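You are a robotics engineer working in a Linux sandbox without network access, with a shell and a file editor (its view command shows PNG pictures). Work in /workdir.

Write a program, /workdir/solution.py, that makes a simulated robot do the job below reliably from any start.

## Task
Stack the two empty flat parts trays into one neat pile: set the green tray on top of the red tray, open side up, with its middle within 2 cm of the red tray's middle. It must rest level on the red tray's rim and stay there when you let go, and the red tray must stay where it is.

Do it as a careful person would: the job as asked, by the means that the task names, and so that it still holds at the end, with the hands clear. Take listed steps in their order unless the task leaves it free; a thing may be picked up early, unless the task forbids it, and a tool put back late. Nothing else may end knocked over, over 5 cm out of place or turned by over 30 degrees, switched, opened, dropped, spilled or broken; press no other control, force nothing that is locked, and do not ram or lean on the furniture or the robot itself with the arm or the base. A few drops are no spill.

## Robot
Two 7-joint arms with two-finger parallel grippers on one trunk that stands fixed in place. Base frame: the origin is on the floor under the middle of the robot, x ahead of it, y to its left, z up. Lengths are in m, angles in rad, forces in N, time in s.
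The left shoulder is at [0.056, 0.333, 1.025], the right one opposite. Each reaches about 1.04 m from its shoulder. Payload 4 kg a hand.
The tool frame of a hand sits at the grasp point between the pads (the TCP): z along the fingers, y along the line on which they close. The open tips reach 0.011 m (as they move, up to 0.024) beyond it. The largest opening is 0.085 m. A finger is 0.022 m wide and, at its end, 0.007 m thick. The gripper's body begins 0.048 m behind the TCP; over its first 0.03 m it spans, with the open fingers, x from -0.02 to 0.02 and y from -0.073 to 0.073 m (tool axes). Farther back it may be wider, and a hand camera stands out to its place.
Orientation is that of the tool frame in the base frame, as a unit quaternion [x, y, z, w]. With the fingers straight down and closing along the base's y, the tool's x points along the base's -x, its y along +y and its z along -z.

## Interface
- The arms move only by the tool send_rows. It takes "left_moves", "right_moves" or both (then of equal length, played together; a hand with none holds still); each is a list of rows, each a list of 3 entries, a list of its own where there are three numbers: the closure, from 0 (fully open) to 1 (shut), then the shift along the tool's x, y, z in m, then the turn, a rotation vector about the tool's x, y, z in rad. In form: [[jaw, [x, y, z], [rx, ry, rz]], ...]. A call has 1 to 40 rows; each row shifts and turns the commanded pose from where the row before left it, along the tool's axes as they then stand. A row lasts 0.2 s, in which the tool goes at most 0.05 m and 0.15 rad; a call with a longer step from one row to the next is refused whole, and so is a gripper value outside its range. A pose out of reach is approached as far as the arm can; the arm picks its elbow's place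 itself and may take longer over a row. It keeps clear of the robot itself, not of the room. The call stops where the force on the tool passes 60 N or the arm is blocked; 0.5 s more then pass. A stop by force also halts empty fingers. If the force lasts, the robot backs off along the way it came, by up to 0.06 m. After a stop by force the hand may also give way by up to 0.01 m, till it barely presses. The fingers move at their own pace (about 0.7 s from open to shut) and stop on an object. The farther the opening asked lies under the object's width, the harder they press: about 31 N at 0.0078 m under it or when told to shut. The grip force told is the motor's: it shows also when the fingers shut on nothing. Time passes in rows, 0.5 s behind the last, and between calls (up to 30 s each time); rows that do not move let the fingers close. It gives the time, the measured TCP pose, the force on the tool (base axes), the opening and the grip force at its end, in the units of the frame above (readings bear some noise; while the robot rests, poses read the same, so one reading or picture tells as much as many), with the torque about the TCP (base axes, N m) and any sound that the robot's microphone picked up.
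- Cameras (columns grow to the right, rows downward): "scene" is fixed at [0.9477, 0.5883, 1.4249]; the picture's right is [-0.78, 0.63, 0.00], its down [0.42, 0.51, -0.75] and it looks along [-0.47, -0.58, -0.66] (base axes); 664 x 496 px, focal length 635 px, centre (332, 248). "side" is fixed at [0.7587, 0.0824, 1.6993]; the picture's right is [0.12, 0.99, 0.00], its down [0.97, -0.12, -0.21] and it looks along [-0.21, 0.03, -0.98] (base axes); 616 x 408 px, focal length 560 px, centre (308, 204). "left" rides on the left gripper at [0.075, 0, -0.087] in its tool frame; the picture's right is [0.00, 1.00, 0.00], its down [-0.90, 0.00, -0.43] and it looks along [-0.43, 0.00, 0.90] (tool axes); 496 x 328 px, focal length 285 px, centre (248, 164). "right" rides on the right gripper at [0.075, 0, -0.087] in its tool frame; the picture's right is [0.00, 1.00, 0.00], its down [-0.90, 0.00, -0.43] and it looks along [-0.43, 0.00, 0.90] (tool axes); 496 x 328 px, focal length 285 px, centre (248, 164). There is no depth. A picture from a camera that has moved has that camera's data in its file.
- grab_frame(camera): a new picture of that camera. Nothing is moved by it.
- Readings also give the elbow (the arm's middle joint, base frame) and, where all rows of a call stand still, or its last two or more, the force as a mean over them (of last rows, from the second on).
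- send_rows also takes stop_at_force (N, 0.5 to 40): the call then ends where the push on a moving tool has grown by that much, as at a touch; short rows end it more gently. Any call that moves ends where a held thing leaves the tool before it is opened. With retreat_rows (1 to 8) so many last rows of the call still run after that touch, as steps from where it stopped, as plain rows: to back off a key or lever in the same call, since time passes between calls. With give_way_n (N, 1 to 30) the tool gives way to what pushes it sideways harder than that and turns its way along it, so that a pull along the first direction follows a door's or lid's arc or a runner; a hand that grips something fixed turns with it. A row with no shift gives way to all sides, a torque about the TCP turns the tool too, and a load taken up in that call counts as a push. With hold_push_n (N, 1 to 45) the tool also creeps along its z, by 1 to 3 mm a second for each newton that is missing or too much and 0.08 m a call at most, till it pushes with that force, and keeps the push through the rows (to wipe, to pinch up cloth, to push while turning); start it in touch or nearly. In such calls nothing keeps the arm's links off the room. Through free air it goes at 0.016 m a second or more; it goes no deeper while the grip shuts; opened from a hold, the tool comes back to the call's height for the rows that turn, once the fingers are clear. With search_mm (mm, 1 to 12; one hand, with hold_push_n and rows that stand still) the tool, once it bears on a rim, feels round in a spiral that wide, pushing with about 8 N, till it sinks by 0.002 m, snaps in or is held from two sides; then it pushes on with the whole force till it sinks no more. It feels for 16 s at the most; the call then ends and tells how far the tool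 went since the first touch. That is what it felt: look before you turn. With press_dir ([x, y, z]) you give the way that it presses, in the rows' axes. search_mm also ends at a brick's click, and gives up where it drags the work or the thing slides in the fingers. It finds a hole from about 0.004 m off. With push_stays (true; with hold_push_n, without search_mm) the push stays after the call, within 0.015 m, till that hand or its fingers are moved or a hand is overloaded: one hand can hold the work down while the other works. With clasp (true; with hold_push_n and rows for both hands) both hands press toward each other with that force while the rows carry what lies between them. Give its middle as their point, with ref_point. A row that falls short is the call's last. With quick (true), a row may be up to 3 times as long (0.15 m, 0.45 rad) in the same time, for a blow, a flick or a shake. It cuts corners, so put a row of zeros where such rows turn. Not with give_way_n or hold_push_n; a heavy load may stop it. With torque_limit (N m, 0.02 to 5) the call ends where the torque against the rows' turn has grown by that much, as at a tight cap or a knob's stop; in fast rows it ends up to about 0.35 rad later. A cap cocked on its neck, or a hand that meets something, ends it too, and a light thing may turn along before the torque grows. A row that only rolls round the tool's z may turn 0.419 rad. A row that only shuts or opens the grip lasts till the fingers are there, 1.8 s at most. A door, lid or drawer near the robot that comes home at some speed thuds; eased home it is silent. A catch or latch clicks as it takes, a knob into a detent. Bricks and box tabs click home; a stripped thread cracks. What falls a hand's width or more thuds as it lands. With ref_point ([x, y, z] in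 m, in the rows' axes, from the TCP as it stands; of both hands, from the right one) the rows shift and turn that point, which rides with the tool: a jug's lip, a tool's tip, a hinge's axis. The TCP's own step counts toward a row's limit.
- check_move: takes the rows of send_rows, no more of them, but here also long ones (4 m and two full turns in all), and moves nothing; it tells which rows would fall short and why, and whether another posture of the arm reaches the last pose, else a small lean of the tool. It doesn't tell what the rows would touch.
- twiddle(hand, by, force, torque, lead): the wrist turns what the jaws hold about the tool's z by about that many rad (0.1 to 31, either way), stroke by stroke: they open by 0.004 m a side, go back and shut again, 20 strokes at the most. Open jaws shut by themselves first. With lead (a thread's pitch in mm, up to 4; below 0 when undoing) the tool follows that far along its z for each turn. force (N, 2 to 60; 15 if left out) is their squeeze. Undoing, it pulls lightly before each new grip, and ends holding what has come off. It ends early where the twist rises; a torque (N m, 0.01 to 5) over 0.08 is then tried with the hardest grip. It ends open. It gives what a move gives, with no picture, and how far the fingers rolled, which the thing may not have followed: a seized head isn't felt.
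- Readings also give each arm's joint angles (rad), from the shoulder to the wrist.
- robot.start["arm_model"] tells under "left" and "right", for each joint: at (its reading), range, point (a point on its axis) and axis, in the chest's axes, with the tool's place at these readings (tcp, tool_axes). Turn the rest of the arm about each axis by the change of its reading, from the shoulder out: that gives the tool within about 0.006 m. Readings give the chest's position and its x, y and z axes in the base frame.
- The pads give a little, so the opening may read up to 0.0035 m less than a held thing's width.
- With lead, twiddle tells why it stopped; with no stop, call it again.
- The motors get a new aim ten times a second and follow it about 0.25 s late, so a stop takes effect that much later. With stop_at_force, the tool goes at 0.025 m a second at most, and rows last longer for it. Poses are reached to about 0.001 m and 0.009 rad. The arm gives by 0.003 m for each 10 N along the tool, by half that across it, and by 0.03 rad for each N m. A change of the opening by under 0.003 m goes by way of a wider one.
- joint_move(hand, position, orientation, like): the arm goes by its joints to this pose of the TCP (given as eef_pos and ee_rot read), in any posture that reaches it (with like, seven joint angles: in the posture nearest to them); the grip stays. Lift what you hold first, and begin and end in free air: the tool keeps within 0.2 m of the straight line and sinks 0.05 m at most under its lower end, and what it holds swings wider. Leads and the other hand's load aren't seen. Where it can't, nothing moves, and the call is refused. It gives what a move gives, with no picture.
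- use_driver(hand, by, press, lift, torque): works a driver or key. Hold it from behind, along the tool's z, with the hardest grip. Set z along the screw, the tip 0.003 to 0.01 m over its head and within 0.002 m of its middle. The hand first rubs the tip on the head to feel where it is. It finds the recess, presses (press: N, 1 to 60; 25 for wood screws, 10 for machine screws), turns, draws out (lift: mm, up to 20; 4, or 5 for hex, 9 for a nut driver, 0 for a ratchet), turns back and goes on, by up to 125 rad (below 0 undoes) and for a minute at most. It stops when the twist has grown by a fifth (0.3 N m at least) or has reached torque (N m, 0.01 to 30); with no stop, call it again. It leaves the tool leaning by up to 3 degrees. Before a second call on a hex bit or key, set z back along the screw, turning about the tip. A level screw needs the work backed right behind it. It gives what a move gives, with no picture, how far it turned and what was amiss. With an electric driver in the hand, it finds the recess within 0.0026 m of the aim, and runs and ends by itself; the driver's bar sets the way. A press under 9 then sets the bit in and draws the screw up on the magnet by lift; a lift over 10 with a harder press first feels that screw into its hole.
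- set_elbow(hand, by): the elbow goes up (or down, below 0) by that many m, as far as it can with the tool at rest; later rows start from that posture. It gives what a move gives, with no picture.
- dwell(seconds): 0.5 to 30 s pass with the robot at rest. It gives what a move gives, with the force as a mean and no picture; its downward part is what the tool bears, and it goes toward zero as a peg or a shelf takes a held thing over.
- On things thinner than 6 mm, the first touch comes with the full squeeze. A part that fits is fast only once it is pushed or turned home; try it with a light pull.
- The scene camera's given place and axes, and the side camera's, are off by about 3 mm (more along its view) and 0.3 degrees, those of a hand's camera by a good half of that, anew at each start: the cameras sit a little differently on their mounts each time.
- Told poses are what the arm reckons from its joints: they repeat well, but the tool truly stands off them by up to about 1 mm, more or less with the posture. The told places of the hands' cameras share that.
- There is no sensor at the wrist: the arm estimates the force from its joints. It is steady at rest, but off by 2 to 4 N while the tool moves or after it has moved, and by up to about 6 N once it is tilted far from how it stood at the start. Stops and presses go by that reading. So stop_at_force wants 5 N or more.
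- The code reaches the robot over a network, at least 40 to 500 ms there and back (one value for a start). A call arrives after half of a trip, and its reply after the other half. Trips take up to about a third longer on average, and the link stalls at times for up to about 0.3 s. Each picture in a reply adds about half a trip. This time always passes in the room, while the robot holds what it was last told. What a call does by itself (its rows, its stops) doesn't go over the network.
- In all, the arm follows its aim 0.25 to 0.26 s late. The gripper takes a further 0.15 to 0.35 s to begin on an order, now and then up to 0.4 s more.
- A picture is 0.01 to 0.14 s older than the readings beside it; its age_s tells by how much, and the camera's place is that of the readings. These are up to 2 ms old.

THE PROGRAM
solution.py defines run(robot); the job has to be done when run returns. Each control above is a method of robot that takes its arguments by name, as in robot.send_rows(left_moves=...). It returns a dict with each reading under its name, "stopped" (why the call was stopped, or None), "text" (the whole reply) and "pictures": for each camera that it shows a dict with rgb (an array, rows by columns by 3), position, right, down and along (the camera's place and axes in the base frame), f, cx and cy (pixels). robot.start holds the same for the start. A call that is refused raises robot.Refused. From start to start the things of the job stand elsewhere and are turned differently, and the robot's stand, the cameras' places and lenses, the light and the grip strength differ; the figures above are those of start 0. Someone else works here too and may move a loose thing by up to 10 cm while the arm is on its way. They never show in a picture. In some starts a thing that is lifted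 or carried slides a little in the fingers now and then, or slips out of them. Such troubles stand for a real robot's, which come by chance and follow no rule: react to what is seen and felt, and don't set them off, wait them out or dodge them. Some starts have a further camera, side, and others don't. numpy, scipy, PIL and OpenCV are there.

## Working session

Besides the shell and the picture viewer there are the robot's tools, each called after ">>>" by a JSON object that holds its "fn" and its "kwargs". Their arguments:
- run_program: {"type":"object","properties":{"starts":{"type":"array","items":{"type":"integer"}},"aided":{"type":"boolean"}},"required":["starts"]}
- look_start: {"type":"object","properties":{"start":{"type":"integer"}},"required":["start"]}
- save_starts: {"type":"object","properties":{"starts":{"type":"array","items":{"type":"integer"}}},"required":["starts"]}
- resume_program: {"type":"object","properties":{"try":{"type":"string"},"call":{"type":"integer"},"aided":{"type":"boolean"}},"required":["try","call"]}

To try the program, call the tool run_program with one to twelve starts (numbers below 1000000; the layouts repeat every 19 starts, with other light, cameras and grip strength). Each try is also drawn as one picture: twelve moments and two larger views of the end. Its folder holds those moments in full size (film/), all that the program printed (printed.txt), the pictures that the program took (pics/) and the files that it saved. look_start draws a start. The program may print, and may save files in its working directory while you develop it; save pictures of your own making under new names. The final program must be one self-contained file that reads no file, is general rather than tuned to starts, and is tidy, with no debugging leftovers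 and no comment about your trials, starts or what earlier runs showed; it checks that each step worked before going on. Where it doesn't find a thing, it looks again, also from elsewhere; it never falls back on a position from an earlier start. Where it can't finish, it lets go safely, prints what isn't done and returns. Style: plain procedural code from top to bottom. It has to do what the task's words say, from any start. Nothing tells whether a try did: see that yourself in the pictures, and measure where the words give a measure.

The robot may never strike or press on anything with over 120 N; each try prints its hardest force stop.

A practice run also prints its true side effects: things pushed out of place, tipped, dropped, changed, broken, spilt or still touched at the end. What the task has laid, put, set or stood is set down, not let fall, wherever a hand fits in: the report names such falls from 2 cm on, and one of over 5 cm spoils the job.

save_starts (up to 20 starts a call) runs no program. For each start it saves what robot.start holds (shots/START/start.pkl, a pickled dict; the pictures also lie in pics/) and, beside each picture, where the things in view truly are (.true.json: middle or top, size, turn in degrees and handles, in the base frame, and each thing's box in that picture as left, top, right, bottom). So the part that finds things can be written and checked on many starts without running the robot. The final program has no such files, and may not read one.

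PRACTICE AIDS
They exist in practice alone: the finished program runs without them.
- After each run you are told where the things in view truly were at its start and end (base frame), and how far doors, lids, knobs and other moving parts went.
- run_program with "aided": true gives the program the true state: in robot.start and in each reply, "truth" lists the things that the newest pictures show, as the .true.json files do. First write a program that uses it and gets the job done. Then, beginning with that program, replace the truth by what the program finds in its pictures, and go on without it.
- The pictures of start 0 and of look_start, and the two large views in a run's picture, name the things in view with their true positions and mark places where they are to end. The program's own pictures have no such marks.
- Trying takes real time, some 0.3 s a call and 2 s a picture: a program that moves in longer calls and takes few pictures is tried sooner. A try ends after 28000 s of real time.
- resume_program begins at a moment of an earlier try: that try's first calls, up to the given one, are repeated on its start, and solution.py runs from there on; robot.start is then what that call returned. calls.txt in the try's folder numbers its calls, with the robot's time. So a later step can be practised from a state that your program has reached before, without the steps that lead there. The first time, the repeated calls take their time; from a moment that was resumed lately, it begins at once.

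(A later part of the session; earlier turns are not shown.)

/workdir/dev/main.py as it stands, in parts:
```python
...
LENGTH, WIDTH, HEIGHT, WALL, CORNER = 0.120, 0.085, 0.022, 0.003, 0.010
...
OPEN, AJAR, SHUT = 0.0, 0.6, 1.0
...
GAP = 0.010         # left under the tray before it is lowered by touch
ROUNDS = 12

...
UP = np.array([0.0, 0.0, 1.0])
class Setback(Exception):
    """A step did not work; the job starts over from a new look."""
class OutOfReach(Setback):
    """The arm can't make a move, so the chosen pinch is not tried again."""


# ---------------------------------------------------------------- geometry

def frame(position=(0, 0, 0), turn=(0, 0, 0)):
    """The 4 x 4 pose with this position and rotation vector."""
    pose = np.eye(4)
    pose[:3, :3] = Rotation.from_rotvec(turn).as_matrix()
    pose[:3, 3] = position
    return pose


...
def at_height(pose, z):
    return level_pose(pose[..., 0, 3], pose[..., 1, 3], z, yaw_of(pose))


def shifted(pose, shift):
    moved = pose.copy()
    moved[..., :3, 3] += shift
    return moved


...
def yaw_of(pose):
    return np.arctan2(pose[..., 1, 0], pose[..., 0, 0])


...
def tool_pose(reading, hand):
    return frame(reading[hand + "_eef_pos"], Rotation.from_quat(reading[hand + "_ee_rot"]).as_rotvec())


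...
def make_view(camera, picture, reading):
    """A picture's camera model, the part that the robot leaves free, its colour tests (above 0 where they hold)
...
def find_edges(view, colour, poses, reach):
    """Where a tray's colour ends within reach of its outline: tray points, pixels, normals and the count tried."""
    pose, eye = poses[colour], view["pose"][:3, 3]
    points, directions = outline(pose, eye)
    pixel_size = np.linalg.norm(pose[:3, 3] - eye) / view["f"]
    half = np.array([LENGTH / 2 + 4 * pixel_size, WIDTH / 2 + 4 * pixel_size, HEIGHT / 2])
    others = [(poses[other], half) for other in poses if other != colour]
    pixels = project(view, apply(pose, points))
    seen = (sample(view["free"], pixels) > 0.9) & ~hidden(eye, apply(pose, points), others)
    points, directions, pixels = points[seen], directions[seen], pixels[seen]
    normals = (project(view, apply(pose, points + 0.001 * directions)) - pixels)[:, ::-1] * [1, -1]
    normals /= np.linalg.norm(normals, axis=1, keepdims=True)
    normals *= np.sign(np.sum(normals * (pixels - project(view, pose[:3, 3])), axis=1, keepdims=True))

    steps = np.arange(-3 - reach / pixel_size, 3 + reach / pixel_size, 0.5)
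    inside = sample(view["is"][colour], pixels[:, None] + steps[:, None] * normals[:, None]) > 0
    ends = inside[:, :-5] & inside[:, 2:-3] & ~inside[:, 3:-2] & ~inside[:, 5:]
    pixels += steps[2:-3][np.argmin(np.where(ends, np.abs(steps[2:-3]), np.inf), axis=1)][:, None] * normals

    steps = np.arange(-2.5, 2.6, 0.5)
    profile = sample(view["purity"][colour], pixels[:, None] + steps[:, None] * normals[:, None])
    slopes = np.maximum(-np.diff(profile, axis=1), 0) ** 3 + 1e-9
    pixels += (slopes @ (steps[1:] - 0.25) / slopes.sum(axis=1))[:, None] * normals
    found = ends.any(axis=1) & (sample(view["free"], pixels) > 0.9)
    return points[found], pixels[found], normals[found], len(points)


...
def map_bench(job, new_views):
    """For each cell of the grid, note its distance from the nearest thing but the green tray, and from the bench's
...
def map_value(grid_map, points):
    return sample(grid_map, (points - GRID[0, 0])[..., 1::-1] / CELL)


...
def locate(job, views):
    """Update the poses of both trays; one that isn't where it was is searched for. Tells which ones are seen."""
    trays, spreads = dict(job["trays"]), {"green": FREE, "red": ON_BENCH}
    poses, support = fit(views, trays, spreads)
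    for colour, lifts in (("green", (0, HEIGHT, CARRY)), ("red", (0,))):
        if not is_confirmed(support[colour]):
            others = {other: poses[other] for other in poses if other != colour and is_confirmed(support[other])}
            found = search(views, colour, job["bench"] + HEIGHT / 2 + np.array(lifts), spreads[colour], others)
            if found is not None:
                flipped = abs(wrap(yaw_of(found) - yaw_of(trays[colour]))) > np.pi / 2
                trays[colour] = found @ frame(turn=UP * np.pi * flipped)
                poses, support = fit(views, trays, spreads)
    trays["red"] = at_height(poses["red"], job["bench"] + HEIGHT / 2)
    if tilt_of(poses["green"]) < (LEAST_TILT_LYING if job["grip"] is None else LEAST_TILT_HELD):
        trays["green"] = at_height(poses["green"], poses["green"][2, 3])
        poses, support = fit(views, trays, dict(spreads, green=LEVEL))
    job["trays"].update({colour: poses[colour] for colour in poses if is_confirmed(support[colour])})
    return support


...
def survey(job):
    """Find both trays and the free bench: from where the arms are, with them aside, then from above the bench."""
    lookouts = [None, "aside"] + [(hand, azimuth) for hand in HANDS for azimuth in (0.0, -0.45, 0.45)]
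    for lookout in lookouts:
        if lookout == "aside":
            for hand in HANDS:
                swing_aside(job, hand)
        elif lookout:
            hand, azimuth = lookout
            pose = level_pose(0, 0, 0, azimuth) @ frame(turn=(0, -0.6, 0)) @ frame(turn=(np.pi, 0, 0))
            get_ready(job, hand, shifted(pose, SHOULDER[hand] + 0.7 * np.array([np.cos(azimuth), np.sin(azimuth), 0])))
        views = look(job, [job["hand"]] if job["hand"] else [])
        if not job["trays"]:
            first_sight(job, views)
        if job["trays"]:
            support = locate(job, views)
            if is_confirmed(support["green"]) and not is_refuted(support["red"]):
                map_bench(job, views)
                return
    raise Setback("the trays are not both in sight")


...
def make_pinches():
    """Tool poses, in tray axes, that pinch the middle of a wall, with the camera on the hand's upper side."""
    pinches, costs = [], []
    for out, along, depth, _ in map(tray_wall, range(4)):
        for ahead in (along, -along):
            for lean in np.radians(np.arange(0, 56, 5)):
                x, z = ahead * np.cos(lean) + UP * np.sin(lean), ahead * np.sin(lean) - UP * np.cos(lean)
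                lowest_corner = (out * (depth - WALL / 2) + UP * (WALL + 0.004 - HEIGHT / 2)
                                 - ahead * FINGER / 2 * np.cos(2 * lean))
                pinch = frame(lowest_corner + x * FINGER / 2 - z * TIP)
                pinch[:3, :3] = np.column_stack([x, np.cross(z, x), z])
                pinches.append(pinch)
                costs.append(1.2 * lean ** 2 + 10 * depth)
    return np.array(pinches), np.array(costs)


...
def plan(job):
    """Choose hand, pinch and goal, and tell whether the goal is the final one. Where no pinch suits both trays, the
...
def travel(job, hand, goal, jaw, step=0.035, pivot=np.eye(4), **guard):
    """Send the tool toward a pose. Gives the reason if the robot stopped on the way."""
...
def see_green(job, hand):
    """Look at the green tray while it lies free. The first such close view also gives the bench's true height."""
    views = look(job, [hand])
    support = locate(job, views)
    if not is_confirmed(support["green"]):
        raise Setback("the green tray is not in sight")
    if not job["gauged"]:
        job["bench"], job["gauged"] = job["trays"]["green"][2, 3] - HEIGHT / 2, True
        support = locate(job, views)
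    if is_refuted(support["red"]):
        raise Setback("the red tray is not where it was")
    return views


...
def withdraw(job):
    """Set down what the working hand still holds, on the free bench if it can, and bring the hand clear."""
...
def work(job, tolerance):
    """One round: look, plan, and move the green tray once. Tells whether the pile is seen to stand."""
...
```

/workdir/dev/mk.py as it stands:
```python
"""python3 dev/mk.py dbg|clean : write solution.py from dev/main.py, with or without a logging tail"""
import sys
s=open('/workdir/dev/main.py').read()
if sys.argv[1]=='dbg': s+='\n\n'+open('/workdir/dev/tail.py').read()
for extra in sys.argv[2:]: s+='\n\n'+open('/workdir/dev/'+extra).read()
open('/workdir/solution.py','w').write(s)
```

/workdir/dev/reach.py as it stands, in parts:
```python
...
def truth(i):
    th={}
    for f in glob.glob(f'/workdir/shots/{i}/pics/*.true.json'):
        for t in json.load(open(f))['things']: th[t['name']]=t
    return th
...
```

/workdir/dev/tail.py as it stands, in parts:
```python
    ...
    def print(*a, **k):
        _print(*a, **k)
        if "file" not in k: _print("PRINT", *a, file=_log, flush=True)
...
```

```bash
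cd /workdir; for s in 119 120 123 129; do echo == $s; grep -B4 -A5 "PRINT Starting" runs/007_start$s/log.txt | grep -v -E "release|run/run/withdraw" | sed -E 's/stopped in row ([0-9]+) \((left|right) hand\)/STOP \1/; s/ cpu .*//' | cut -c1-165; done
```

```text
== 119
28.3  jaws 1.0 0.0027 29.3 [0.5, 0.5, -0.2] None
30.1  pick_up/move_tray/go r err [-0.7 -0.9  0.3] 0.000 w 0.0027 29.7 F [-1.2, 0.0, 0.0] q6 0.79  
31.3 LOOK3 work/see_held G [0.8703 -0.1089 0.8609 yaw 115.3 tilt 0.0] [172. 172.] R [0.7380 0.2798 0.8148 yaw 79.2 tilt 0.0] [204. 204.]
35.8  put_on_bench/move_tray/go r err [ 0.2 -0.4  0.8] 0.007 w 0.0 28.0 F [-1.3, 0.5, 0.5] q6 0.83 STOP 8: the held thing left the tool; the commanded pose is now th
PRINT Starting over: the green tray is not between the fingers
37.3  jaws 0.6 0.034 0.1 [-1.0, 1.0, 0.9] None
43.4 LOOK4 work/survey G [0.8318 -0.0478 0.8162 yaw 138.3 tilt 0.0] [306. 306.] R [0.7374 0.2816 0.8138 yaw 79.4 tilt 0.0] [204. 204.]
--
72.0  pick_up/move_tray/go l err [-0.2 -0.2  1. ] 0.003 w 0.0027 29.5 F [-1.6, 1.2, -2.3] q6 0.82  
73.3 LOOK7 work/see_held G [0.8309 -0.0466 0.8570 yaw 138.1 tilt 0.0] [146. 147.] R [0.7376 0.2833 0.8129 yaw 79.3 tilt 0.0] [196. 197.]
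75.7  put_on_red/move_tray/go l err [ 0.1 -0.  -0.3] 0.000 w 0.0027 29.8 F [-1.8, 0.9, -2.8] q6 0.81  
80.9  put_on_red/move_tray/go l err [-0.2 -1.9 -0.1] 0.026 w 0.0 28.4 F [-2.4, 2.3, -2.9] q6 1.41 STOP 21: the held thing left the tool; the commanded pose is now th
PRINT Starting over: the green tray is not between the fingers
82.5  jaws 0.6 0.034 0.2 [-2.2, 2.2, -3.1] None
89.4 LOOK8 work/survey G [0.7809 0.2008 0.8270 yaw 53.0 tilt 21.7] [231. 231.] R [0.7371 0.2833 0.8118 yaw 79.3 tilt 0.0] [209. 210.]
PLAN left wall 2 dir 0 lean 30 final True skew 0.0 [0.7371 0.2833 0.8338 yaw 79.3 tilt 0.0]
PRINT Starting over: it found no way there; nothing moved
93.8 LOOK9 work/survey G [0.7815 0.2008 0.8264 yaw 53.0 tilt 21.7] [230. 231.] R [0.7376 0.2834 0.8112 yaw 79.4 tilt 0.0] [209. 210.]
PLAN left wall 2 dir 0 lean 35 final True skew 0.0 [0.7376 0.2834 0.8332 yaw 79.4 tilt 0.0]
103.9  work/approach/go l err [-0.1  0.3  0.3] 0.001 w 0.0852 0.1 F [-0.9, 1.3, -1.5] q6 1.22  
105.1 LOOK10 approach/see_green G [0.7822 0.2018 0.8296 yaw 53.0 tilt 21.4] [270. 270.] R [0.7385 0.2848 0.8140 yaw 78.8 tilt 0.0] [135. 142.]
--
114.7  run/work/pick_up l err [0.3 0.3 0.1] 0.005 w 0.034 0.0 F [-2.0, 0.2, -1.0] q6 1.00  
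116.2  jaws 1.0 0.0027 30.4 [-2.0, 0.5, -1.5] None
118.2  pick_up/move_tray/go l err [ 0.  -0.9  0.1] 0.007 w 0.0027 30.3 F [-1.5, -0.3, -1.9] q6 0.38  
119.5 LOOK12 work/see_held G [0.7853 0.1980 0.8444 yaw 51.5 tilt 7.8] [204. 204.] R [0.7368 0.2846 0.8124 yaw 79.2 tilt 0.1] [129. 130.]
PRINT Starting over: the red tray is out of reach with this grip
122.3  withdraw/move_tray/go l err [-0.1 -0.2 -0.1] 0.007 w 0.0032 29.9 F [-0.8, -0.4, -1.3] q6 0.14  
124.3  withdraw/move_tray/go l err [ 0.5 -0.6  0.3] 0.005 w 0.0032 29.8 F [-1.2, 1.6, -2.3] q6 0.27  
130.5  run/withdraw/lower_to_touch l err [-1.  -0.1 12.1] 0.003 w 0.0027 30.3 F [-1.4, 1.1, -0.1] q6 0.18 STOP 27: the force on the tool changed by as much as was as
132.0  jaws 0.6 0.034 0.1 [-1.6, 1.1, -0.9] None
== 120
31.8  pick_up/move_tray/go r err [-0.3  0.4 -0.2] 0.000 w 0.0027 21.8 F [-0.2, -0.2, -0.7] q6 0.74  
33.2 LOOK3 work/see_held G [0.8675 0.0038 0.8564 yaw 115.0 tilt 3.7] [149. 152.] R [0.7264 -0.0223 0.8134 yaw -1.2 tilt 0.0] [67. 68.]
36.3  put_on_red/move_tray/go r err [0.2 0.6 1.1] 0.006 w 0.0027 21.6 F [-0.2, -0.1, 0.1] q6 0.92  
39.8  put_on_red/move_tray/go r err [-1.1 -0.3 -1. ] 0.006 w 0.0 21.6 F [-0.8, 1.0, 0.2] q6 1.18 STOP 11: the held thing left the tool; the commanded pose is now the
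PRINT Starting over: the green tray is not between the fingers
41.5  jaws 0.6 0.0338 0.1 [-0.8, 1.1, 0.1] None
48.5 LOOK4 work/survey G [0.8048 -0.0249 0.8347 yaw 158.7 tilt 15.6] [277. 277.] R [0.7320 -0.0231 0.8145 yaw -1.0 tilt 0.0] [200. 200.]
== 123
18.6 LOOK2 pick_up/see_green G [0.6922 -0.3272 0.8141 yaw 115.1 tilt 0.0] [160. 160.] R [0.6775 -0.1298 0.8143 yaw 151.4 tilt 0.0] [203. 204.]
21.8  run/work/pick_up r err [-0.3 -0.4 -0.6] 0.004 w 0.0336 0.0 F [0.5, 0.9, 0.9] q6 1.13  
23.2  jaws 1.0 0.0029 31.0 [0.5, 0.5, 0.2] None
25.2  pick_up/move_tray/go r err [-0.  -0.4  0.9] 0.000 w 0.0 29.4 F [0.1, 1.7, -0.3] q6 1.23 STOP 5: the held thing left the tool; the commanded pose is now the mea
PRINT Starting over: the green tray is not between the fingers
26.7  jaws 0.6 0.0341 0.0 [0.1, 1.6, -0.4] None
31.9 LOOK3 work/survey G [0.6931 -0.3274 0.8141 yaw 115.2 tilt 0.0] [210. 210.] R [0.6781 -0.1301 0.8144 yaw 151.5 tilt 0.0] [232. 234.]
--
46.4  pick_up/move_tray/go r err [0.2 0.3 0.8] 0.000 w 0.0029 30.5 F [0.5, 2.4, 0.7] q6 1.23  
47.5 LOOK6 work/see_held G [0.6927 -0.3268 0.8554 yaw 115.0 tilt 0.0] [134. 134.] R [0.6776 -0.1293 0.8144 yaw 151.5 tilt 0.0] [203. 204.]
49.3  put_on_red/move_tray/go r err [-0.1 -0.3  0. ] 0.000 w 0.0029 30.5 F [0.6, 2.9, 0.7] q6 1.23  
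51.4  put_on_red/move_tray/go r err [ -14.  -125.2    0.3] 0.366 w 0.0 28.2 F [-0.4, 3.0, -0.1] q6 1.25 STOP 8: the held thing left the tool; the commanded pose is n
PRINT Starting over: the green tray is not between the fingers
52.9  jaws 0.6 0.0341 0.0 [1.1, 1.9, -0.7] None
58.3 LOOK7 work/survey G [0.6850 -0.2938 0.8161 yaw 117.1 tilt 0.0] [157. 157.] R [0.6787 -0.1298 0.8146 yaw 151.5 tilt 0.0] [217. 217.]
== 129
22.9 LOOK2 pick_up/see_green G [0.9295 0.0558 0.8119 yaw 115.0 tilt 0.0] [145. 145.] R [0.7625 0.1746 0.8128 yaw 143.0 tilt 0.0] [184. 188.]
25.8  run/work/pick_up l err [ 0.8  0.1 -0.5] 0.003 w 0.034 0.1 F [-0.5, 0.7, 0.2] q6 0.74  
27.3  jaws 1.0 0.0027 39.8 [-0.4, 0.6, 0.3] None
30.1  pick_up/move_tray/go l err [ 0.2 -0.5 -1.2] 0.003 w 0.0 35.3 F [-0.1, 0.4, -1.0] q6 0.80 STOP 5: the held thing left the tool; the commanded pose is now the me
PRINT Starting over: the green tray is not between the fingers
31.3  jaws 0.6 0.034 0.1 [-0.3, 0.6, -0.9] None
37.5 LOOK3 work/survey G [0.9240 0.0671 0.8123 yaw 115.9 tilt 0.0] [306. 306.] R [0.7613 0.1738 0.8130 yaw 143.2 tilt 0.0] [229. 234.]
--
46.4 LOOK5 pick_up/see_green G [0.9245 0.0671 0.8123 yaw 115.8 tilt 0.0] [148. 148.] R [0.7618 0.1746 0.8126 yaw 143.0 tilt 0.0] [161. 167.]
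49.2  run/work/pick_up l err [ 0.1 -0.7  0.8] 0.008 w 0.0344 0.1 F [-1.5, -0.2, -0.1] q6 0.70  
50.6  jaws 1.0 0.0027 39.9 [-1.5, 0.7, 0.3] None
52.6  pick_up/move_tray/go l err [-0.3 -0.3 -0.5] 0.002 w 0.0 36.3 F [-1.5, 1.1, -0.6] q6 0.77 STOP 5: the held thing left the tool; the commanded pose is now the me
PRINT Starting over: the green tray is not between the fingers
54.0  jaws 0.6 0.034 0.0 [-1.2, 1.1, -0.4] None
59.5 LOOK6 work/survey G [0.9230 0.0688 0.8121 yaw 116.8 tilt 0.0] [306. 306.] R [0.7611 0.1739 0.8128 yaw 143.2 tilt 0.0] [226. 232.]
--
67.8 LOOK8 pick_up/see_green G [0.9234 0.0688 0.8124 yaw 116.6 tilt 0.0] [149. 149.] R [0.7618 0.1746 0.8125 yaw 142.9 tilt 0.0] [161. 166.]
70.6  run/work/pick_up l err [0.5 0.6 0.2] 0.008 w 0.0344 0.0 F [-2.3, 0.2, 0.0] q6 0.74  
72.0  jaws 1.0 0.0027 39.1 [-2.5, -0.9, -1.0] None
74.0  pick_up/move_tray/go l err [-0.3 -0.5  0.4] 0.003 w 0.0 35.7 F [-1.5, -0.3, 0.1] q6 0.80 STOP 5: the held thing left the tool; the commanded pose is now the me
PRINT Starting over: the green tray is not between the fingers
75.3  jaws 0.6 0.034 0.1 [-1.5, -0.1, -0.2] None
81.0 LOOK9 work/survey G [0.9217 0.0709 0.8123 yaw 117.6 tilt 0.0] [306. 306.] R [0.7611 0.1741 0.8130 yaw 143.2 tilt 0.0] [228. 233.]
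--
89.2 LOOK11 pick_up/see_green G [0.9214 0.0709 0.8134 yaw 117.6 tilt 0.0] [151. 151.] R [0.7608 0.1746 0.8129 yaw 143.0 tilt 0.0] [161. 166.]
91.8  run/work/pick_up l err [ 0.3  0.4 -0.1] 0.005 w 0.034 0.1 F [-2.2, 0.6, -0.3] q6 0.75  
93.4  jaws 1.0 0.0027 39.6 [-2.6, 0.4, 0.1] None
95.3  pick_up/move_tray/go l err [-0.2 -0.   0.9] 0.000 w 0.0 35.0 F [-1.8, -0.2, -0.9] q6 0.80 STOP 5: the held thing left the tool; the commanded pose is now the m
PRINT Starting over: the green tray is not between the fingers
96.7  jaws 0.6 0.034 0.1 [-1.7, -0.2, -0.8] None
102.2 LOOK12 work/survey G [0.9207 0.0737 0.8123 yaw 118.3 tilt 0.0] [306. 306.] R [0.7610 0.1742 0.8130 yaw 143.2 tilt 0.0] [229. 233.]
```

View /workdir/runs/007_start129/film.png

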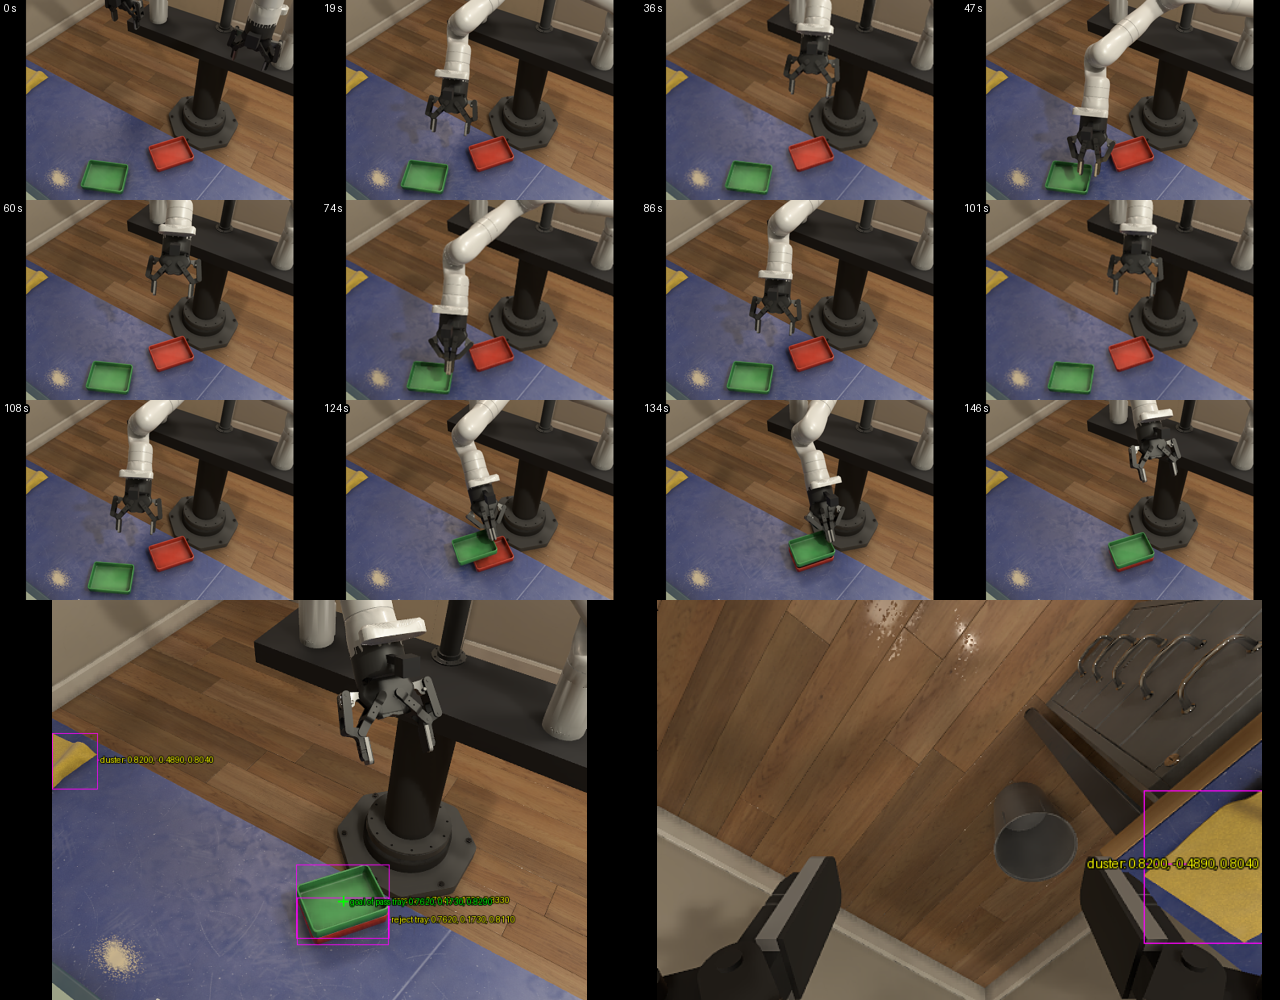

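```bash
cd /workdir && sed -E 's/stopped in row ([0-9]+) \((left|right) hand\)/STOP \1/; s/ cpu .*//' runs/007_start119/log.txt | sed -n '30,200p' | grep -v -E "release" | cut -c1-150; echo; sed -E 's/stopped in row ([0-9]+) \((left|right) hand\)/STOP \1/; s/ cpu .*//' runs/007_start120/log.txt | sed -n '18,200p' | grep -E "LOOK|PLAN|PRINT|STOP" | cut -c1-150; grep PLAN runs/007_start129/log.txt | cut -c1-40; cat runs/007_start129/calls.txt | sed -n 14,26p | cut -c1-400
```

```text
72.0  pick_up/move_tray/go l err [-0.2 -0.2  1. ] 0.003 w 0.0027 29.5 F [-1.6, 1.2, -2.3] q6 0.82  
73.3 LOOK7 work/see_held G [0.8309 -0.0466 0.8570 yaw 138.1 tilt 0.0] [146. 147.] R [0.7376 0.2833 0.8129 yaw 79.3 tilt 0.0] [196. 197.]
75.7  put_on_red/move_tray/go l err [ 0.1 -0.  -0.3] 0.000 w 0.0027 29.8 F [-1.8, 0.9, -2.8] q6 0.81  
80.9  put_on_red/move_tray/go l err [-0.2 -1.9 -0.1] 0.026 w 0.0 28.4 F [-2.4, 2.3, -2.9] q6 1.41 STOP 21: the held thing left the tool; the commanded
PRINT Starting over: the green tray is not between the fingers
82.5  jaws 0.6 0.034 0.2 [-2.2, 2.2, -3.1] None
88.2  run/run/withdraw l err [-0.3  0.3  0.9] 0.002 w 0.0852 0.0 F [-3.0, 0.2, -4.0] q6 1.30  
89.4 LOOK8 work/survey G [0.7809 0.2008 0.8270 yaw 53.0 tilt 21.7] [231. 231.] R [0.7371 0.2833 0.8118 yaw 79.3 tilt 0.0] [209. 210.]
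PLAN left wall 2 dir 0 lean 30 final True skew 0.0 [0.7371 0.2833 0.8338 yaw 79.3 tilt 0.0]
PRINT Starting over: it found no way there; nothing moved
92.6  run/run/withdraw l err [-0.3 -1.1  0.3] 0.000 w 0.0852 0.1 F [-2.9, -0.2, -3.5] q6 1.30  
93.8 LOOK9 work/survey G [0.7815 0.2008 0.8264 yaw 53.0 tilt 21.7] [230. 231.] R [0.7376 0.2834 0.8112 yaw 79.4 tilt 0.0] [209. 210.]
PLAN left wall 2 dir 0 lean 35 final True skew 0.0 [0.7376 0.2834 0.8332 yaw 79.4 tilt 0.0]
103.9  work/approach/go l err [-0.1  0.3  0.3] 0.001 w 0.0852 0.1 F [-0.9, 1.3, -1.5] q6 1.22  
105.1 LOOK10 approach/see_green G [0.7822 0.2018 0.8296 yaw 53.0 tilt 21.4] [270. 270.] R [0.7385 0.2848 0.8140 yaw 78.8 tilt 0.0] [135. 142.]
PLAN left wall 2 dir 0 lean 35 final True skew 0.0 [0.7385 0.2848 0.8360 yaw 78.8 tilt 0.0]
109.6  work/pick_up/go l err [-1.  -0.3 -0.8] 0.003 w 0.034 0.0 F [-1.1, 1.5, -0.7] q6 1.11  
110.9 LOOK11 pick_up/see_green G [0.7826 0.2018 0.8278 yaw 53.0 tilt 21.6] [199. 199.] R [0.7382 0.2841 0.8120 yaw 79.3 tilt 0.0] [125. 126.]
114.7  run/work/pick_up l err [0.3 0.3 0.1] 0.005 w 0.034 0.0 F [-2.0, 0.2, -1.0] q6 1.00  
116.2  jaws 1.0 0.0027 30.4 [-2.0, 0.5, -1.5] None
118.2  pick_up/move_tray/go l err [ 0.  -0.9  0.1] 0.007 w 0.0027 30.3 F [-1.5, -0.3, -1.9] q6 0.38  
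119.5 LOOK12 work/see_held G [0.7853 0.1980 0.8444 yaw 51.5 tilt 7.8] [204. 204.] R [0.7368 0.2846 0.8124 yaw 79.2 tilt 0.1] [129. 130.]
PRINT Starting over: the red tray is out of reach with this grip
122.3  withdraw/move_tray/go l err [-0.1 -0.2 -0.1] 0.007 w 0.0032 29.9 F [-0.8, -0.4, -1.3] q6 0.14  
124.3  withdraw/move_tray/go l err [ 0.5 -0.6  0.3] 0.005 w 0.0032 29.8 F [-1.2, 1.6, -2.3] q6 0.27  
130.5  run/withdraw/lower_to_touch l err [-1.  -0.1 12.1] 0.003 w 0.0027 30.3 F [-1.4, 1.1, -0.1] q6 0.18 STOP 27: the force on the tool changed by as
132.0  jaws 0.6 0.034 0.1 [-1.6, 1.1, -0.9] None
137.0  run/run/withdraw l err [ 0.5 -0.6 -0.4] 0.000 w 0.0848 0.1 F [-1.4, 2.3, -1.6] q6 0.43  
138.2 LOOK13 work/survey G [0.8678 0.1610 0.8156 yaw 61.0 tilt 0.0] [299. 299.] R [0.7348 0.2843 0.8141 yaw 79.0 tilt 0.0] [161. 162.]
PLAN left wall 2 dir 0 lean 25 final True skew 0.0 [0.7348 0.2843 0.8361 yaw 79.0 tilt 0.0]
144.4  work/approach/go l err [ 0.5 -0.7 -1.2] 0.005 w 0.0848 0.0 F [-1.8, 0.8, -0.8] q6 0.94  
145.6 LOOK14 approach/see_green G [0.8693 0.1605 0.8152 yaw 61.0 tilt 0.0] [279. 280.] R [0.7363 0.2837 0.8138 yaw 79.1 tilt 0.0] [146. 147.]
PLAN left wall 2 dir 0 lean 25 final True skew 0.0 [0.7363 0.2837 0.8358 yaw 79.1 tilt 0.0]
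149.5  work/pick_up/go l err [-0.3 -0.3  0.2] 0.005 w 0.034 0.1 F [-1.7, 0.3, -1.1] q6 0.93  
150.7 LOOK15 pick_up/see_green G [0.8701 0.1601 0.8141 yaw 60.8 tilt 0.0] [205. 205.] R [0.7373 0.2837 0.8131 yaw 79.1 tilt 0.0] [144. 145.]
154.5  run/work/pick_up l err [ 1.   0.6 -0.5] 0.005 w 0.034 0.1 F [-1.7, 1.4, -1.4] q6 0.85  
156.1  jaws 1.0 0.0027 29.8 [-2.2, 1.6, -1.6] None
157.9  pick_up/move_tray/go l err [-0.6  0.5  0.7] 0.002 w 0.0027 29.8 F [-1.4, 0.6, -1.7] q6 0.94  
159.1 LOOK16 work/see_held G [0.8695 0.1617 0.8601 yaw 60.7 tilt 0.0] [152. 152.] R [0.7367 0.2836 0.8150 yaw 79.0 tilt 0.0] [141. 142.]
161.6  put_on_red/move_tray/go l err [-0.1 -0.2 -0.8] 0.000 w 0.0027 29.9 F [-1.8, 1.6, -1.5] q6 0.94  
164.7  put_on_red/move_tray/go l err [0.3 0.4 1.3] 0.006 w 0.0027 29.5 F [-1.8, 0.2, -2.3] q6 0.50  
166.0 LOOK17 put_on_red/see_held G [0.7336 0.3304 0.8562 yaw 79.1 tilt 0.0] [165. 169.] R [0.7378 0.2851 0.8144 yaw 79.2 tilt 0.0] [158. 161.]
169.2  put_on_red/move_tray/go l err [-0.  -0.8  0. ] 0.001 w 0.0027 30.1 F [-0.1, 2.2, -1.9] q6 0.50  
170.4 LOOK18 put_on_red/see_held G [0.7386 0.2845 0.8420 yaw 79.0 tilt 0.0] [157. 173.] R [0.7396 0.2860 0.8154 yaw 79.2 tilt 0.0] [51. 51.]
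172.8  put_on_red/move_tray/go l err [-0.2  0.2 -0.6] 0.008 w 0.0027 30.1 F [-0.4, 1.6, -1.4] q6 0.49  
175.4  work/put_on_red/lower_to_touch l err [ 1.2 -0.3  5.9] 0.002 w 0.0027 30.6 F [-1.2, 0.8, -1.4] q6 0.47 STOP 8: the force on the tool changed by 
176.7 LOOK19 put_on_red/see_held G [0.7382 0.2856 0.8317 yaw 79.7 tilt 0.0] [77. 80.] R [0.7396 0.2860 0.8154 yaw 79.2 tilt 0.0] [51. 66.]
179.7  jaws 0.6 0.034 0.0 [-1.1, 0.6, -2.1] None
184.4 LOOK20 work/see_green G [0.7364 0.2864 0.8348 yaw 79.5 tilt 0.0] [197. 197.] R [0.7393 0.2847 0.8156 yaw 79.1 tilt 0.0] [51. 51.]
187.0  run/run/withdraw l err [0.3 0.3 0.4] 0.002 w 0.0848 0.0 F [-1.7, 0.9, -3.5] q6 0.80  
PRINT Done: the green tray rests level on the red tray's rim.

48.5 LOOK4 work/survey G [0.8048 -0.0249 0.8347 yaw 158.7 tilt 15.6] [277. 277.] R [0.7320 -0.0231 0.8145 yaw -1.0 tilt 0.0] [200. 200.]
PLAN left wall 3 dir 1 lean 35 final True skew 0.0 [0.7320 -0.0231 0.8365 yaw 179.0 tilt 0.0]
67.1 LOOK5 approach/see_green G [0.8059 -0.0202 0.8378 yaw 158.8 tilt 14.7] [256. 256.] R [0.7329 -0.0184 0.8175 yaw -1.1 tilt 0.0] [118. 118.]
PLAN left wall 3 dir 1 lean 35 final True skew 0.0 [0.7329 -0.0184 0.8395 yaw 178.9 tilt 0.0]
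72.6 LOOK6 pick_up/see_green G [0.8058 -0.0217 0.8368 yaw 158.7 tilt 15.5] [170. 170.] R [0.7333 -0.0192 0.8174 yaw -1.1 tilt 0.0] [85. 85.]
81.6 LOOK7 work/see_held G [0.8068 -0.0198 0.8565 yaw 158.9 tilt 0.0] [157. 158.] R [0.7322 -0.0195 0.8158 yaw -1.2 tilt 0.0] [85. 85.]
88.2 LOOK8 put_on_red/see_held G [0.7144 -0.0638 0.8566 yaw 178.6 tilt 0.0] [164. 165.] R [0.7311 -0.0200 0.8178 yaw -1.2 tilt 0.0] [119. 120.]
93.3 LOOK9 put_on_red/see_held G [0.7305 -0.0201 0.8502 yaw 178.7 tilt 0.0] [164. 169.] R [0.7270 -0.0185 0.8151 yaw -1.2 tilt 0.0] [51. 51.]
99.0 LOOK10 put_on_red/see_held G [0.7092 -0.0630 0.8565 yaw 179.3 tilt 0.0] [163. 165.] R [0.7315 -0.0200 0.8177 yaw -1.2 tilt 0.0] [140. 140.]
104.3 LOOK11 put_on_red/see_held G [0.7310 -0.0201 0.8508 yaw 178.9 tilt 0.0] [166. 168.] R [0.7269 -0.0184 0.8151 yaw -1.3 tilt 0.0] [51. 51.]
110.3 LOOK12 put_on_red/see_held G [0.7077 -0.0627 0.8557 yaw 178.5 tilt 0.0] [162. 163.] R [0.7311 -0.0199 0.8175 yaw -1.2 tilt 0.0] [138. 138.]
115.5 LOOK13 put_on_red/see_held G [0.7305 -0.0199 0.8502 yaw 178.5 tilt 0.0] [169. 172.] R [0.7269 -0.0189 0.8151 yaw -1.4 tilt 0.0] [21. 21.]
120.8  work/put_on_red/lower_to_touch l err [ 0.6 -0.4 10.4] 0.005 w 0.0027 21.9 F [-0.5, -0.1, 1.9] q6 0.42 STOP 7: the force on the tool changed by 
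122.1 LOOK14 put_on_red/see_held G [0.7313 -0.0200 0.8410 yaw 179.0 tilt 0.0] [169. 169.] R [0.7269 -0.0189 0.8151 yaw -1.4 tilt 0.0] [0. 0.]
132.0 LOOK15 work/see_green G [0.7313 -0.0198 0.8412 yaw 178.9 tilt 0.0] [290. 290.] R [0.7269 -0.0189 0.8151 yaw -1.4 tilt 0.0] [0. 0.]
PRINT Done: the green tray rests level on the red tray's rim.
PLAN left wall 0 dir 1 lean 50 final Tru
PLAN left wall 0 dir 1 lean 50 final Tru
PLAN left wall 0 dir 1 lean 50 final Tru
PLAN left wall 0 dir 1 lean 50 final Tru
PLAN left wall 0 dir 1 lean 50 final Tru
PLAN left wall 0 dir 1 lean 50 final Tru
PLAN left wall 0 dir 1 lean 50 final Tru
PLAN left wall 0 dir 1 lean 50 final Tru
PLAN left wall 0 dir 1 lean 50 final Tru
PLAN left wall 0 dir 1 lean 50 final Tru
14 23.0 s grab_frame
15 23.1 s grab_frame
16 23.2 s grab_frame
17 25.8 s send_rows
18 27.3 s send_rows
19 30.1 s send_rows
20 31.3 s send_rows
21 32.6 s send_rows
22 34.3 s send_rows
23 36.5 s send_rows
24 37.5 s dwell
25 37.6 s grab_frame
26 37.7 s grab_frame
```

```bash
cd /workdir && cat > dev/probe.py <<'E'
def run(robot):
    job={"robot":robot,"now":robot.start}
    ims=[]
    for i in range(14):
        travel(job,"left",shifted(tool_pose(job["now"],"left"),0.003*UP),SHUT)
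        n=job["now"]
        print(n["clock"],round(n["left_eef_pos"][2],4),n["left_width"],n["left_finger_force"],(n["stopped"] or "")[:50])
        if i in (0,4,8,11,13) or n["stopped"]:
            ims.append(robot.grab_frame(camera="left")["pictures"]["left"]["rgb"])
        if n["stopped"]: break
    ims+=[ims[0]*0]*(6-len(ims))
    cv2.imwrite("lift.png",np.vstack([np.hstack(ims[:3]),np.hstack(ims[3:6])])[...,::-1])
E
python3 dev/mk.py clean probe.py
```

```text
(no output)
```

>>> {"fn": "resume_program", "kwargs": {"try": "007_start129", "call": 18}}

```text
start 129: the program ran to its end; ended at 39 s after 19 calls; force stops 0; side effects: pass tray is still touched; picture: runs/008_start129/film.png
truly, at the start (base frame, m): pass tray middle [0.93, 0.054, 0.811], turned -65.0 degrees; reject tray middle [0.762, 0.173, 0.811], turned -37.0 degrees
truly, at the end (base frame, m): pass tray middle [0.93, 0.054, 0.852], turned -65.0 degrees; reject tray middle [0.762, 0.173, 0.811], turned -37.0 degrees; micro plug middle [0.978, 0.206, 0.802], turned -93.0 degrees; arm card middle [1.032, 0.075, 0.801], turned -88.0 degrees; zip bag middle [1.008, 0.218, 0.803], its own corners [[0.962, 0.25, 0.804], [0.958, 0.192, 0.805], [1.052, 0.186, 0.802], [1.056, 0.244, 0.805]], 100% lying open; charging lead middle [1.007, 0.22, 0.801]; USB plug middle [1.018, 0.224, 0.803], turned -124.0 degrees; white clockwise motor pod middle [1.078, 0.202, 0.816], turned -63.0 degrees; propeller middle [1.086, 0.223, 0.821], turned to 0.0 degrees (shut 0.0, open 360.0); drone canopy middle [1.118, 0.161, 0.809], turned -90.0 degrees; arm card middle [0.997, 0.334, 0.804], turned 177.0 degrees; black anticlockwise motor pod middle [1.089, 0.266, 0.821],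 turned 87.0 degrees; propeller middle [1.149, 0.206, 0.805], turned to 0.0 degrees (shut 0.0, open 360.0); propeller middle [1.101, 0.284, 0.806], turned to 1.3 degrees (shut 0.0, open 360.0); black anticlockwise motor pod middle [1.142, 0.224, 0.818], turned 178.0 degrees; guide cover middle [1.06, 0.34, 0.803], turned to -0.0 degrees (shut 0.0, open 178.0)
truly, parts that move: propeller turns from 0 (shut) to 360 (open) degrees: 0 at the start, 0 to 0 on the way, 0 at the end; guide cover turns from 0 (shut) to 178 (open) degrees: -0 at the start, -0 to -0 on the way, -0 at the end; propeller turns from 0 (shut) to 360 (open) degrees: 1.3 at the start, 1.3 to 1.3 on the way, 1.3 at the end; throttle dial turns from 0 (shut) to 120 (open) degrees: 0 at the start, 0 to 0 on the way, 0 at the end; thrust stand switch turns from 0 (shut) to 24 (open) degrees: 0 at the start, 0 to 0 on the way, 0 at the end; propeller turns from 0 (shut) to 360 (open) degrees: 0 at the start, 0 to 0 on the way, 0 at the end
28.1 0.8345 0.0027 39.7 
29.7 0.8361 0.0027 39.7 
30.5 0.8394 0.0027 39.6 
31.3 0.8426 0.0027 39.9 
32.0 0.8457 0.0027 39.5 
32.9 0.8485 0.0027 39.2 
33.7 0.8516 0.0027 39.5 
34.4 0.8545 0.0027 39.6 
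35.2 0.8576 0.0027 39.9 
36.1 0.8609 0.0027 39.1 
36.8 0.8643 0.0027 39.5 
37.6 0.8673 0.0027 39.5 
38.6 0.8696 0.0027 39.0 
39.4 0.8728 0.0027 39.5
```

```bash
cd /workdir && python3 dev/show.py 007_start119 12,17,18,19
```

```text
(no output)
```

View /workdir/pics/show.png

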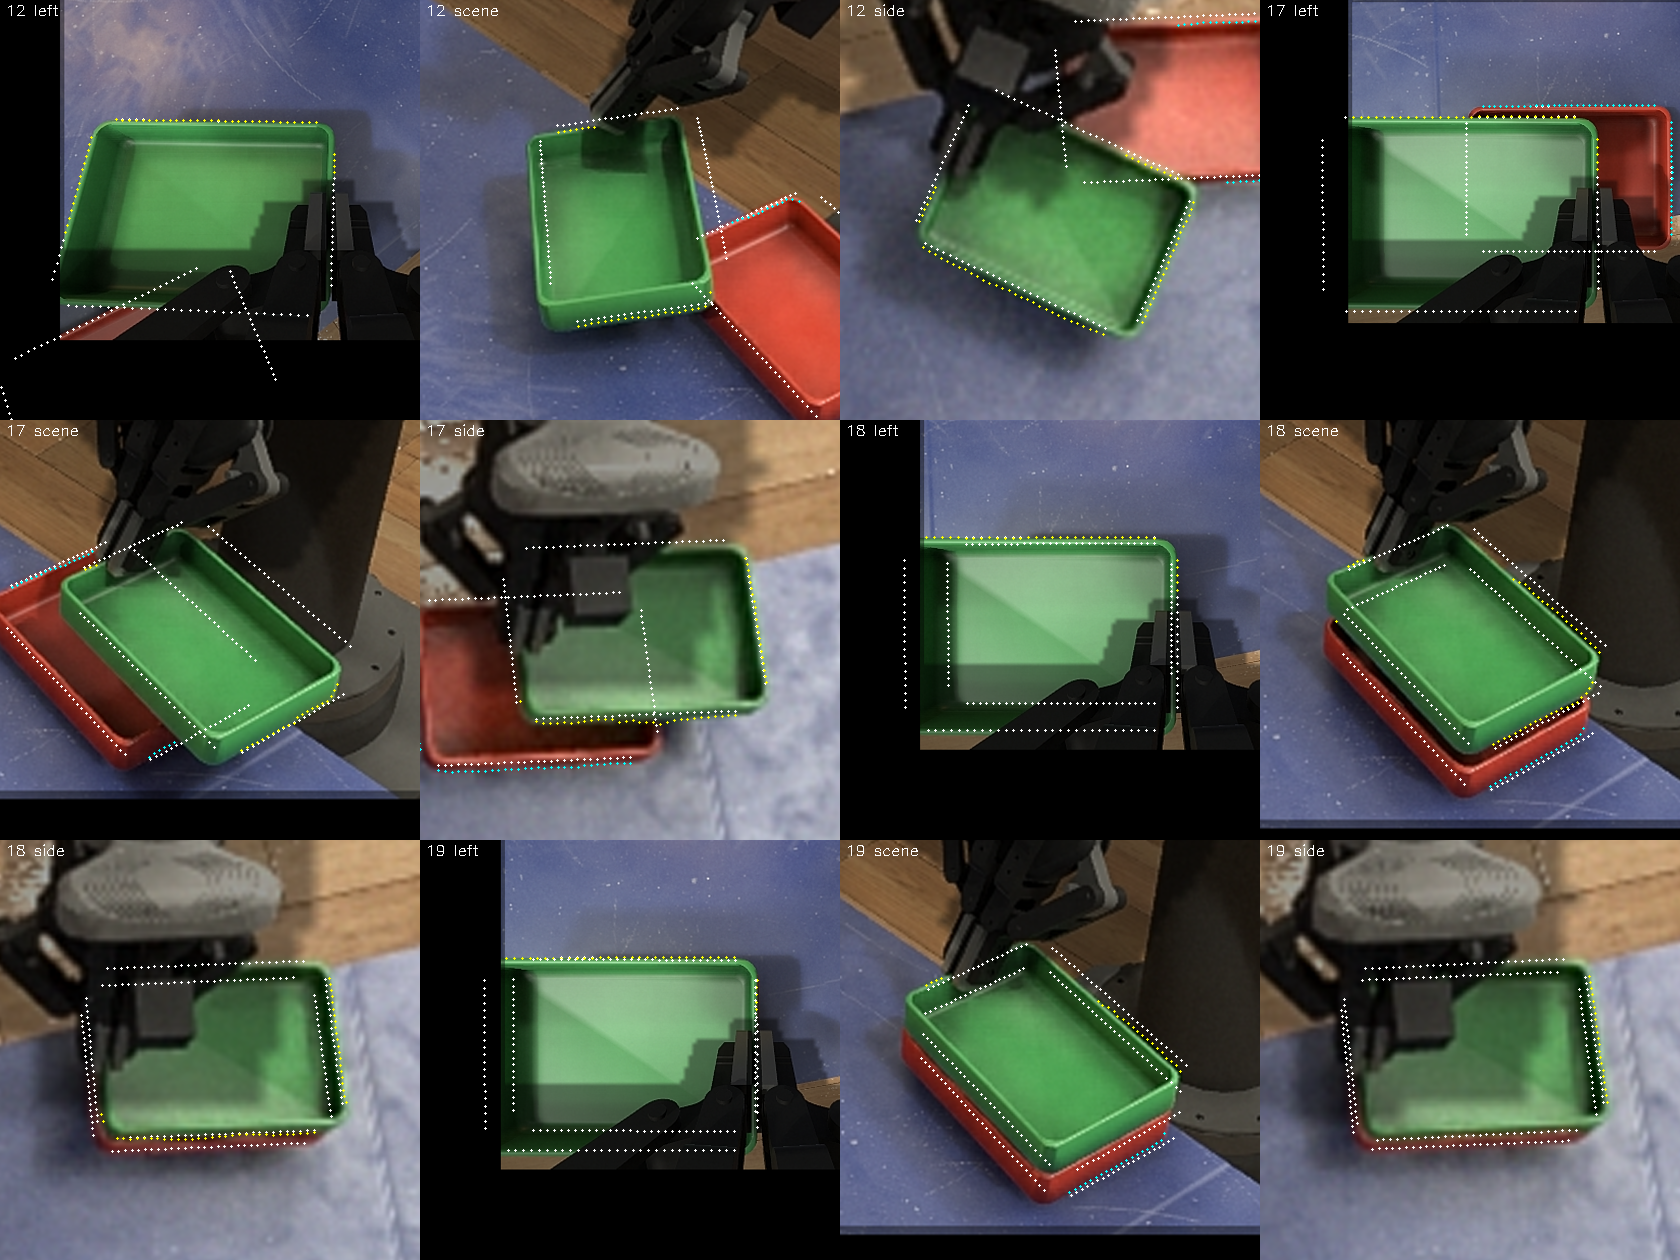

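```bash
cd /workdir && python3 - <<'E'
s=open('dev/main.py').read()
def rep(a,b):
    global s
    assert s.count(a)==1,(s.count(a),a)
    s=s.replace(a,b)
rep("ROUNDS = 12","ROUNDS = 24")
rep('''    others = [(poses[other], half) for other in poses if other != colour]
''','''    sunk = 0.006 if colour == "green" else 0.0      # so that red's rim doesn't swallow the foot that rests on it
    others = [(shifted(poses[other], -sunk * UP), half) for other in poses if other != colour]
''')
rep('''    trays["red"] = at_height(poses["red"], job["bench"] + HEIGHT / 2)
''','''    lying = job["bench"] + HEIGHT / 2
    trays["red"] = at_height(poses["red"], np.clip(poses["red"][2, 3], lying - 0.003, lying + 0.003))
''')
rep('''        job["bench"], job["gauged"] = job["trays"]["green"][2, 3] - HEIGHT / 2, True
''','''        job["bench"], job["gauged"] = job["trays"]["green"][2, 3] - HEIGHT / 2, True
        job["trays"]["red"] = at_height(job["trays"]["red"], job["trays"]["green"][2, 3])
''')
open('dev/main.py','w').write(s)
E
cat > dev/t6.py <<'E'
import sys,pickle,time; sys.path.insert(0,'dev')
from main import *
from reach import truth
from collections import Counter
rng=np.random.default_rng(0);C=Counter()
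def tp(t): return frame(t['centre'],UP*np.radians(t['yaw']))
for i in range(19):
    s=pickle.load(open(f'shots/{i}/start.pkl','rb'));th=truth(i)
    views=[make_view(c,s['pictures'][c],s) for c in sys.argv[1].split(',')]
    base={'green':tp(th['pass tray']),'red':tp(th['reject tray'])}
    job={'trays':dict(base),'skew':0,'failed':[],'choice':None,'looks':[],'bench':0.8}
    map_bench(job,views);out=[]
    for col in('green','red'):
        n=0
        while n<16:
            a=rng.uniform(0,2*np.pi);d=rng.uniform(.03,.1)
            p=shifted(base[col],d*np.array([np.cos(a),np.sin(a),0]))@frame(turn=UP*rng.uniform(-.5,.5))
            other=base['red' if col=='green' else 'green']
            if np.linalg.norm((p-other)[:3,3])<.135 or map_value(job['edge'],p[None,:3,3])[0]<.04: 
                n+=0.1;continue
            n+=1
            job['trays']=dict(base,**{col:p});job['choice']=None
            try:
                r=plan(job);k=('direct' if r[3] else 'regrasp')+('' if job['skew']==0 else ' skew')
            except Setback: k='FAIL'
            C[col,k]+=1
            if 'skew' in k or k=='FAIL': out.append((col[0],k,p[:2,3].round(2).tolist(),round(np.degrees(yaw_of(p)))))
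    if out: print(i,out)
print(C)
E
python3 dev/t6.py scene
```

```text
15 [('g', 'FAIL', [0.97, 0.04], -69)]
18 [('g', 'FAIL', [0.98, 0.03], -67), ('g', 'FAIL', [0.97, 0.01], -55)]
Counter({('green', 'direct'): 241, ('red', 'direct'): 237, ('green', 'regrasp'): 60, ('red', 'regrasp'): 58, ('green', 'FAIL'): 3})
```

```bash
cd /workdir && cp dev/main.py /tmp/main_bak.py && sed -i 's/np.arange(0, 56, 5)/np.arange(0, 66, 5)/' dev/main.py && python3 dev/t6.py scene; cp /tmp/main_bak.py dev/main.py
```

```text
18 [('g', 'FAIL', [0.98, 0.03], -67), ('g', 'FAIL', [0.97, 0.01], -55)]
Counter({('green', 'direct'): 245, ('red', 'direct'): 237, ('red', 'regrasp'): 58, ('green', 'regrasp'): 57, ('green', 'FAIL'): 2})
```

```bash
cd /workdir && python3 - <<'E'
s=open('dev/main.py').read()
def rep(a,b):
    global s
    assert s.count(a)==1,(s.count(a),a)
    s=s.replace(a,b)
rep('''    """The arm can't make a move, so the chosen pinch is not tried again."""
''','''    """The arm can't make a move, so the chosen pinch is not tried again."""


class DeadEnd(Exception):
    """Starting over would not help."""
''')
rep('''    raise Setback("the trays are not both in sight")
''','''    raise DeadEnd("the two trays could not both be found")
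''')
a=s.index('def run(')
s=s[:a]+'''def run(robot):
    job = {"robot": robot, "now": robot.start, "trays": {}, "looks": [], "gauged": False,
           "hand": None, "grip": None, "skew": 0.0, "choice": None, "failed": []}
    reason = "every attempt was set back"
    for attempt in range(ROUNDS):
        done = False
        try:
            done = work(job, min(0.007 + 0.001 * attempt, 0.015))
        except (Setback, robot.Refused) as setback:
            print("Starting over:", setback)
            if job["choice"] and isinstance(setback, (OutOfReach, robot.Refused)):
                job["failed"].append(job["choice"])
        except DeadEnd as dead_end:
            reason = dead_end
            break
        withdraw(job)
        if done:
            print("Done: the green tray rests level on the red tray's rim.")
            return
    print(f"Not done: the green tray is not seen stacked on the red tray, as {reason}.")
'''
open('dev/main.py','w').write(s)
E
cat > dev/faults.py <<'E'
# ---- development: wrong beliefs (as if a tray had been moved), no side camera, blind first looks
_run2, _survey, _pick, _onred, _first, _low = run, survey, pick_up, put_on_red, first_sight, lower_to_touch
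_F = {}
def _move(job, colour, when):
    if _F.get("when") == (colour, when):
        _F["when"] = None
        a, d = _F["rng"].uniform(0, 6.28), _F["rng"].uniform(0.03, 0.1)
        job["trays"][colour] = shifted(job["trays"][colour], d * np.array([np.cos(a), np.sin(a), 0])) @ frame(turn=UP * _F["rng"].uniform(-0.4, 0.4))
        print("FAULT", colour, when, round(d, 3))
def survey(job):
    _survey(job); _move(job, "green", "survey"); _move(job, "red", "survey")
def pick_up(job, *a):
    _move(job, "green", "pick"); _pick(job, *a)
def put_on_red(job, hand):
    _move(job, "red", "carry"); _onred(job, hand)
def first_sight(job, views):
    _F["blind"] -= 1
    if _F["blind"] < 0: _first(job, views)
def run(robot):
    rng = _F["rng"] = np.random.default_rng(int(robot.start["pictures"]["scene"]["rgb"].sum()))
    robot.start["pictures"].pop("side", None)
    _F["when"] = [("green", "survey"), ("red", "survey"), ("green", "pick"), ("red", "carry")][rng.integers(4)]
    _F["blind"] = int(rng.choice([0, 0, 0, 2, 7]))
    print("blind", _F["blind"], list(robot.start["pictures"]))
    _run2(robot)
E
python3 dev/mk.py dbg faults.py
cat > dev/lg.sh <<'E'
#!/bin/bash
sed -E 's/stopped in row ([0-9]+) \((left|right) hand\)/STOP \1/; s/ cpu .*//' /workdir/runs/$1/log.txt | grep -E "${2:-LOOK|PLAN|PRINT|STOP}" | cut -c1-150
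E
chmod +x dev/lg.sh
```

```text
(no output)
```

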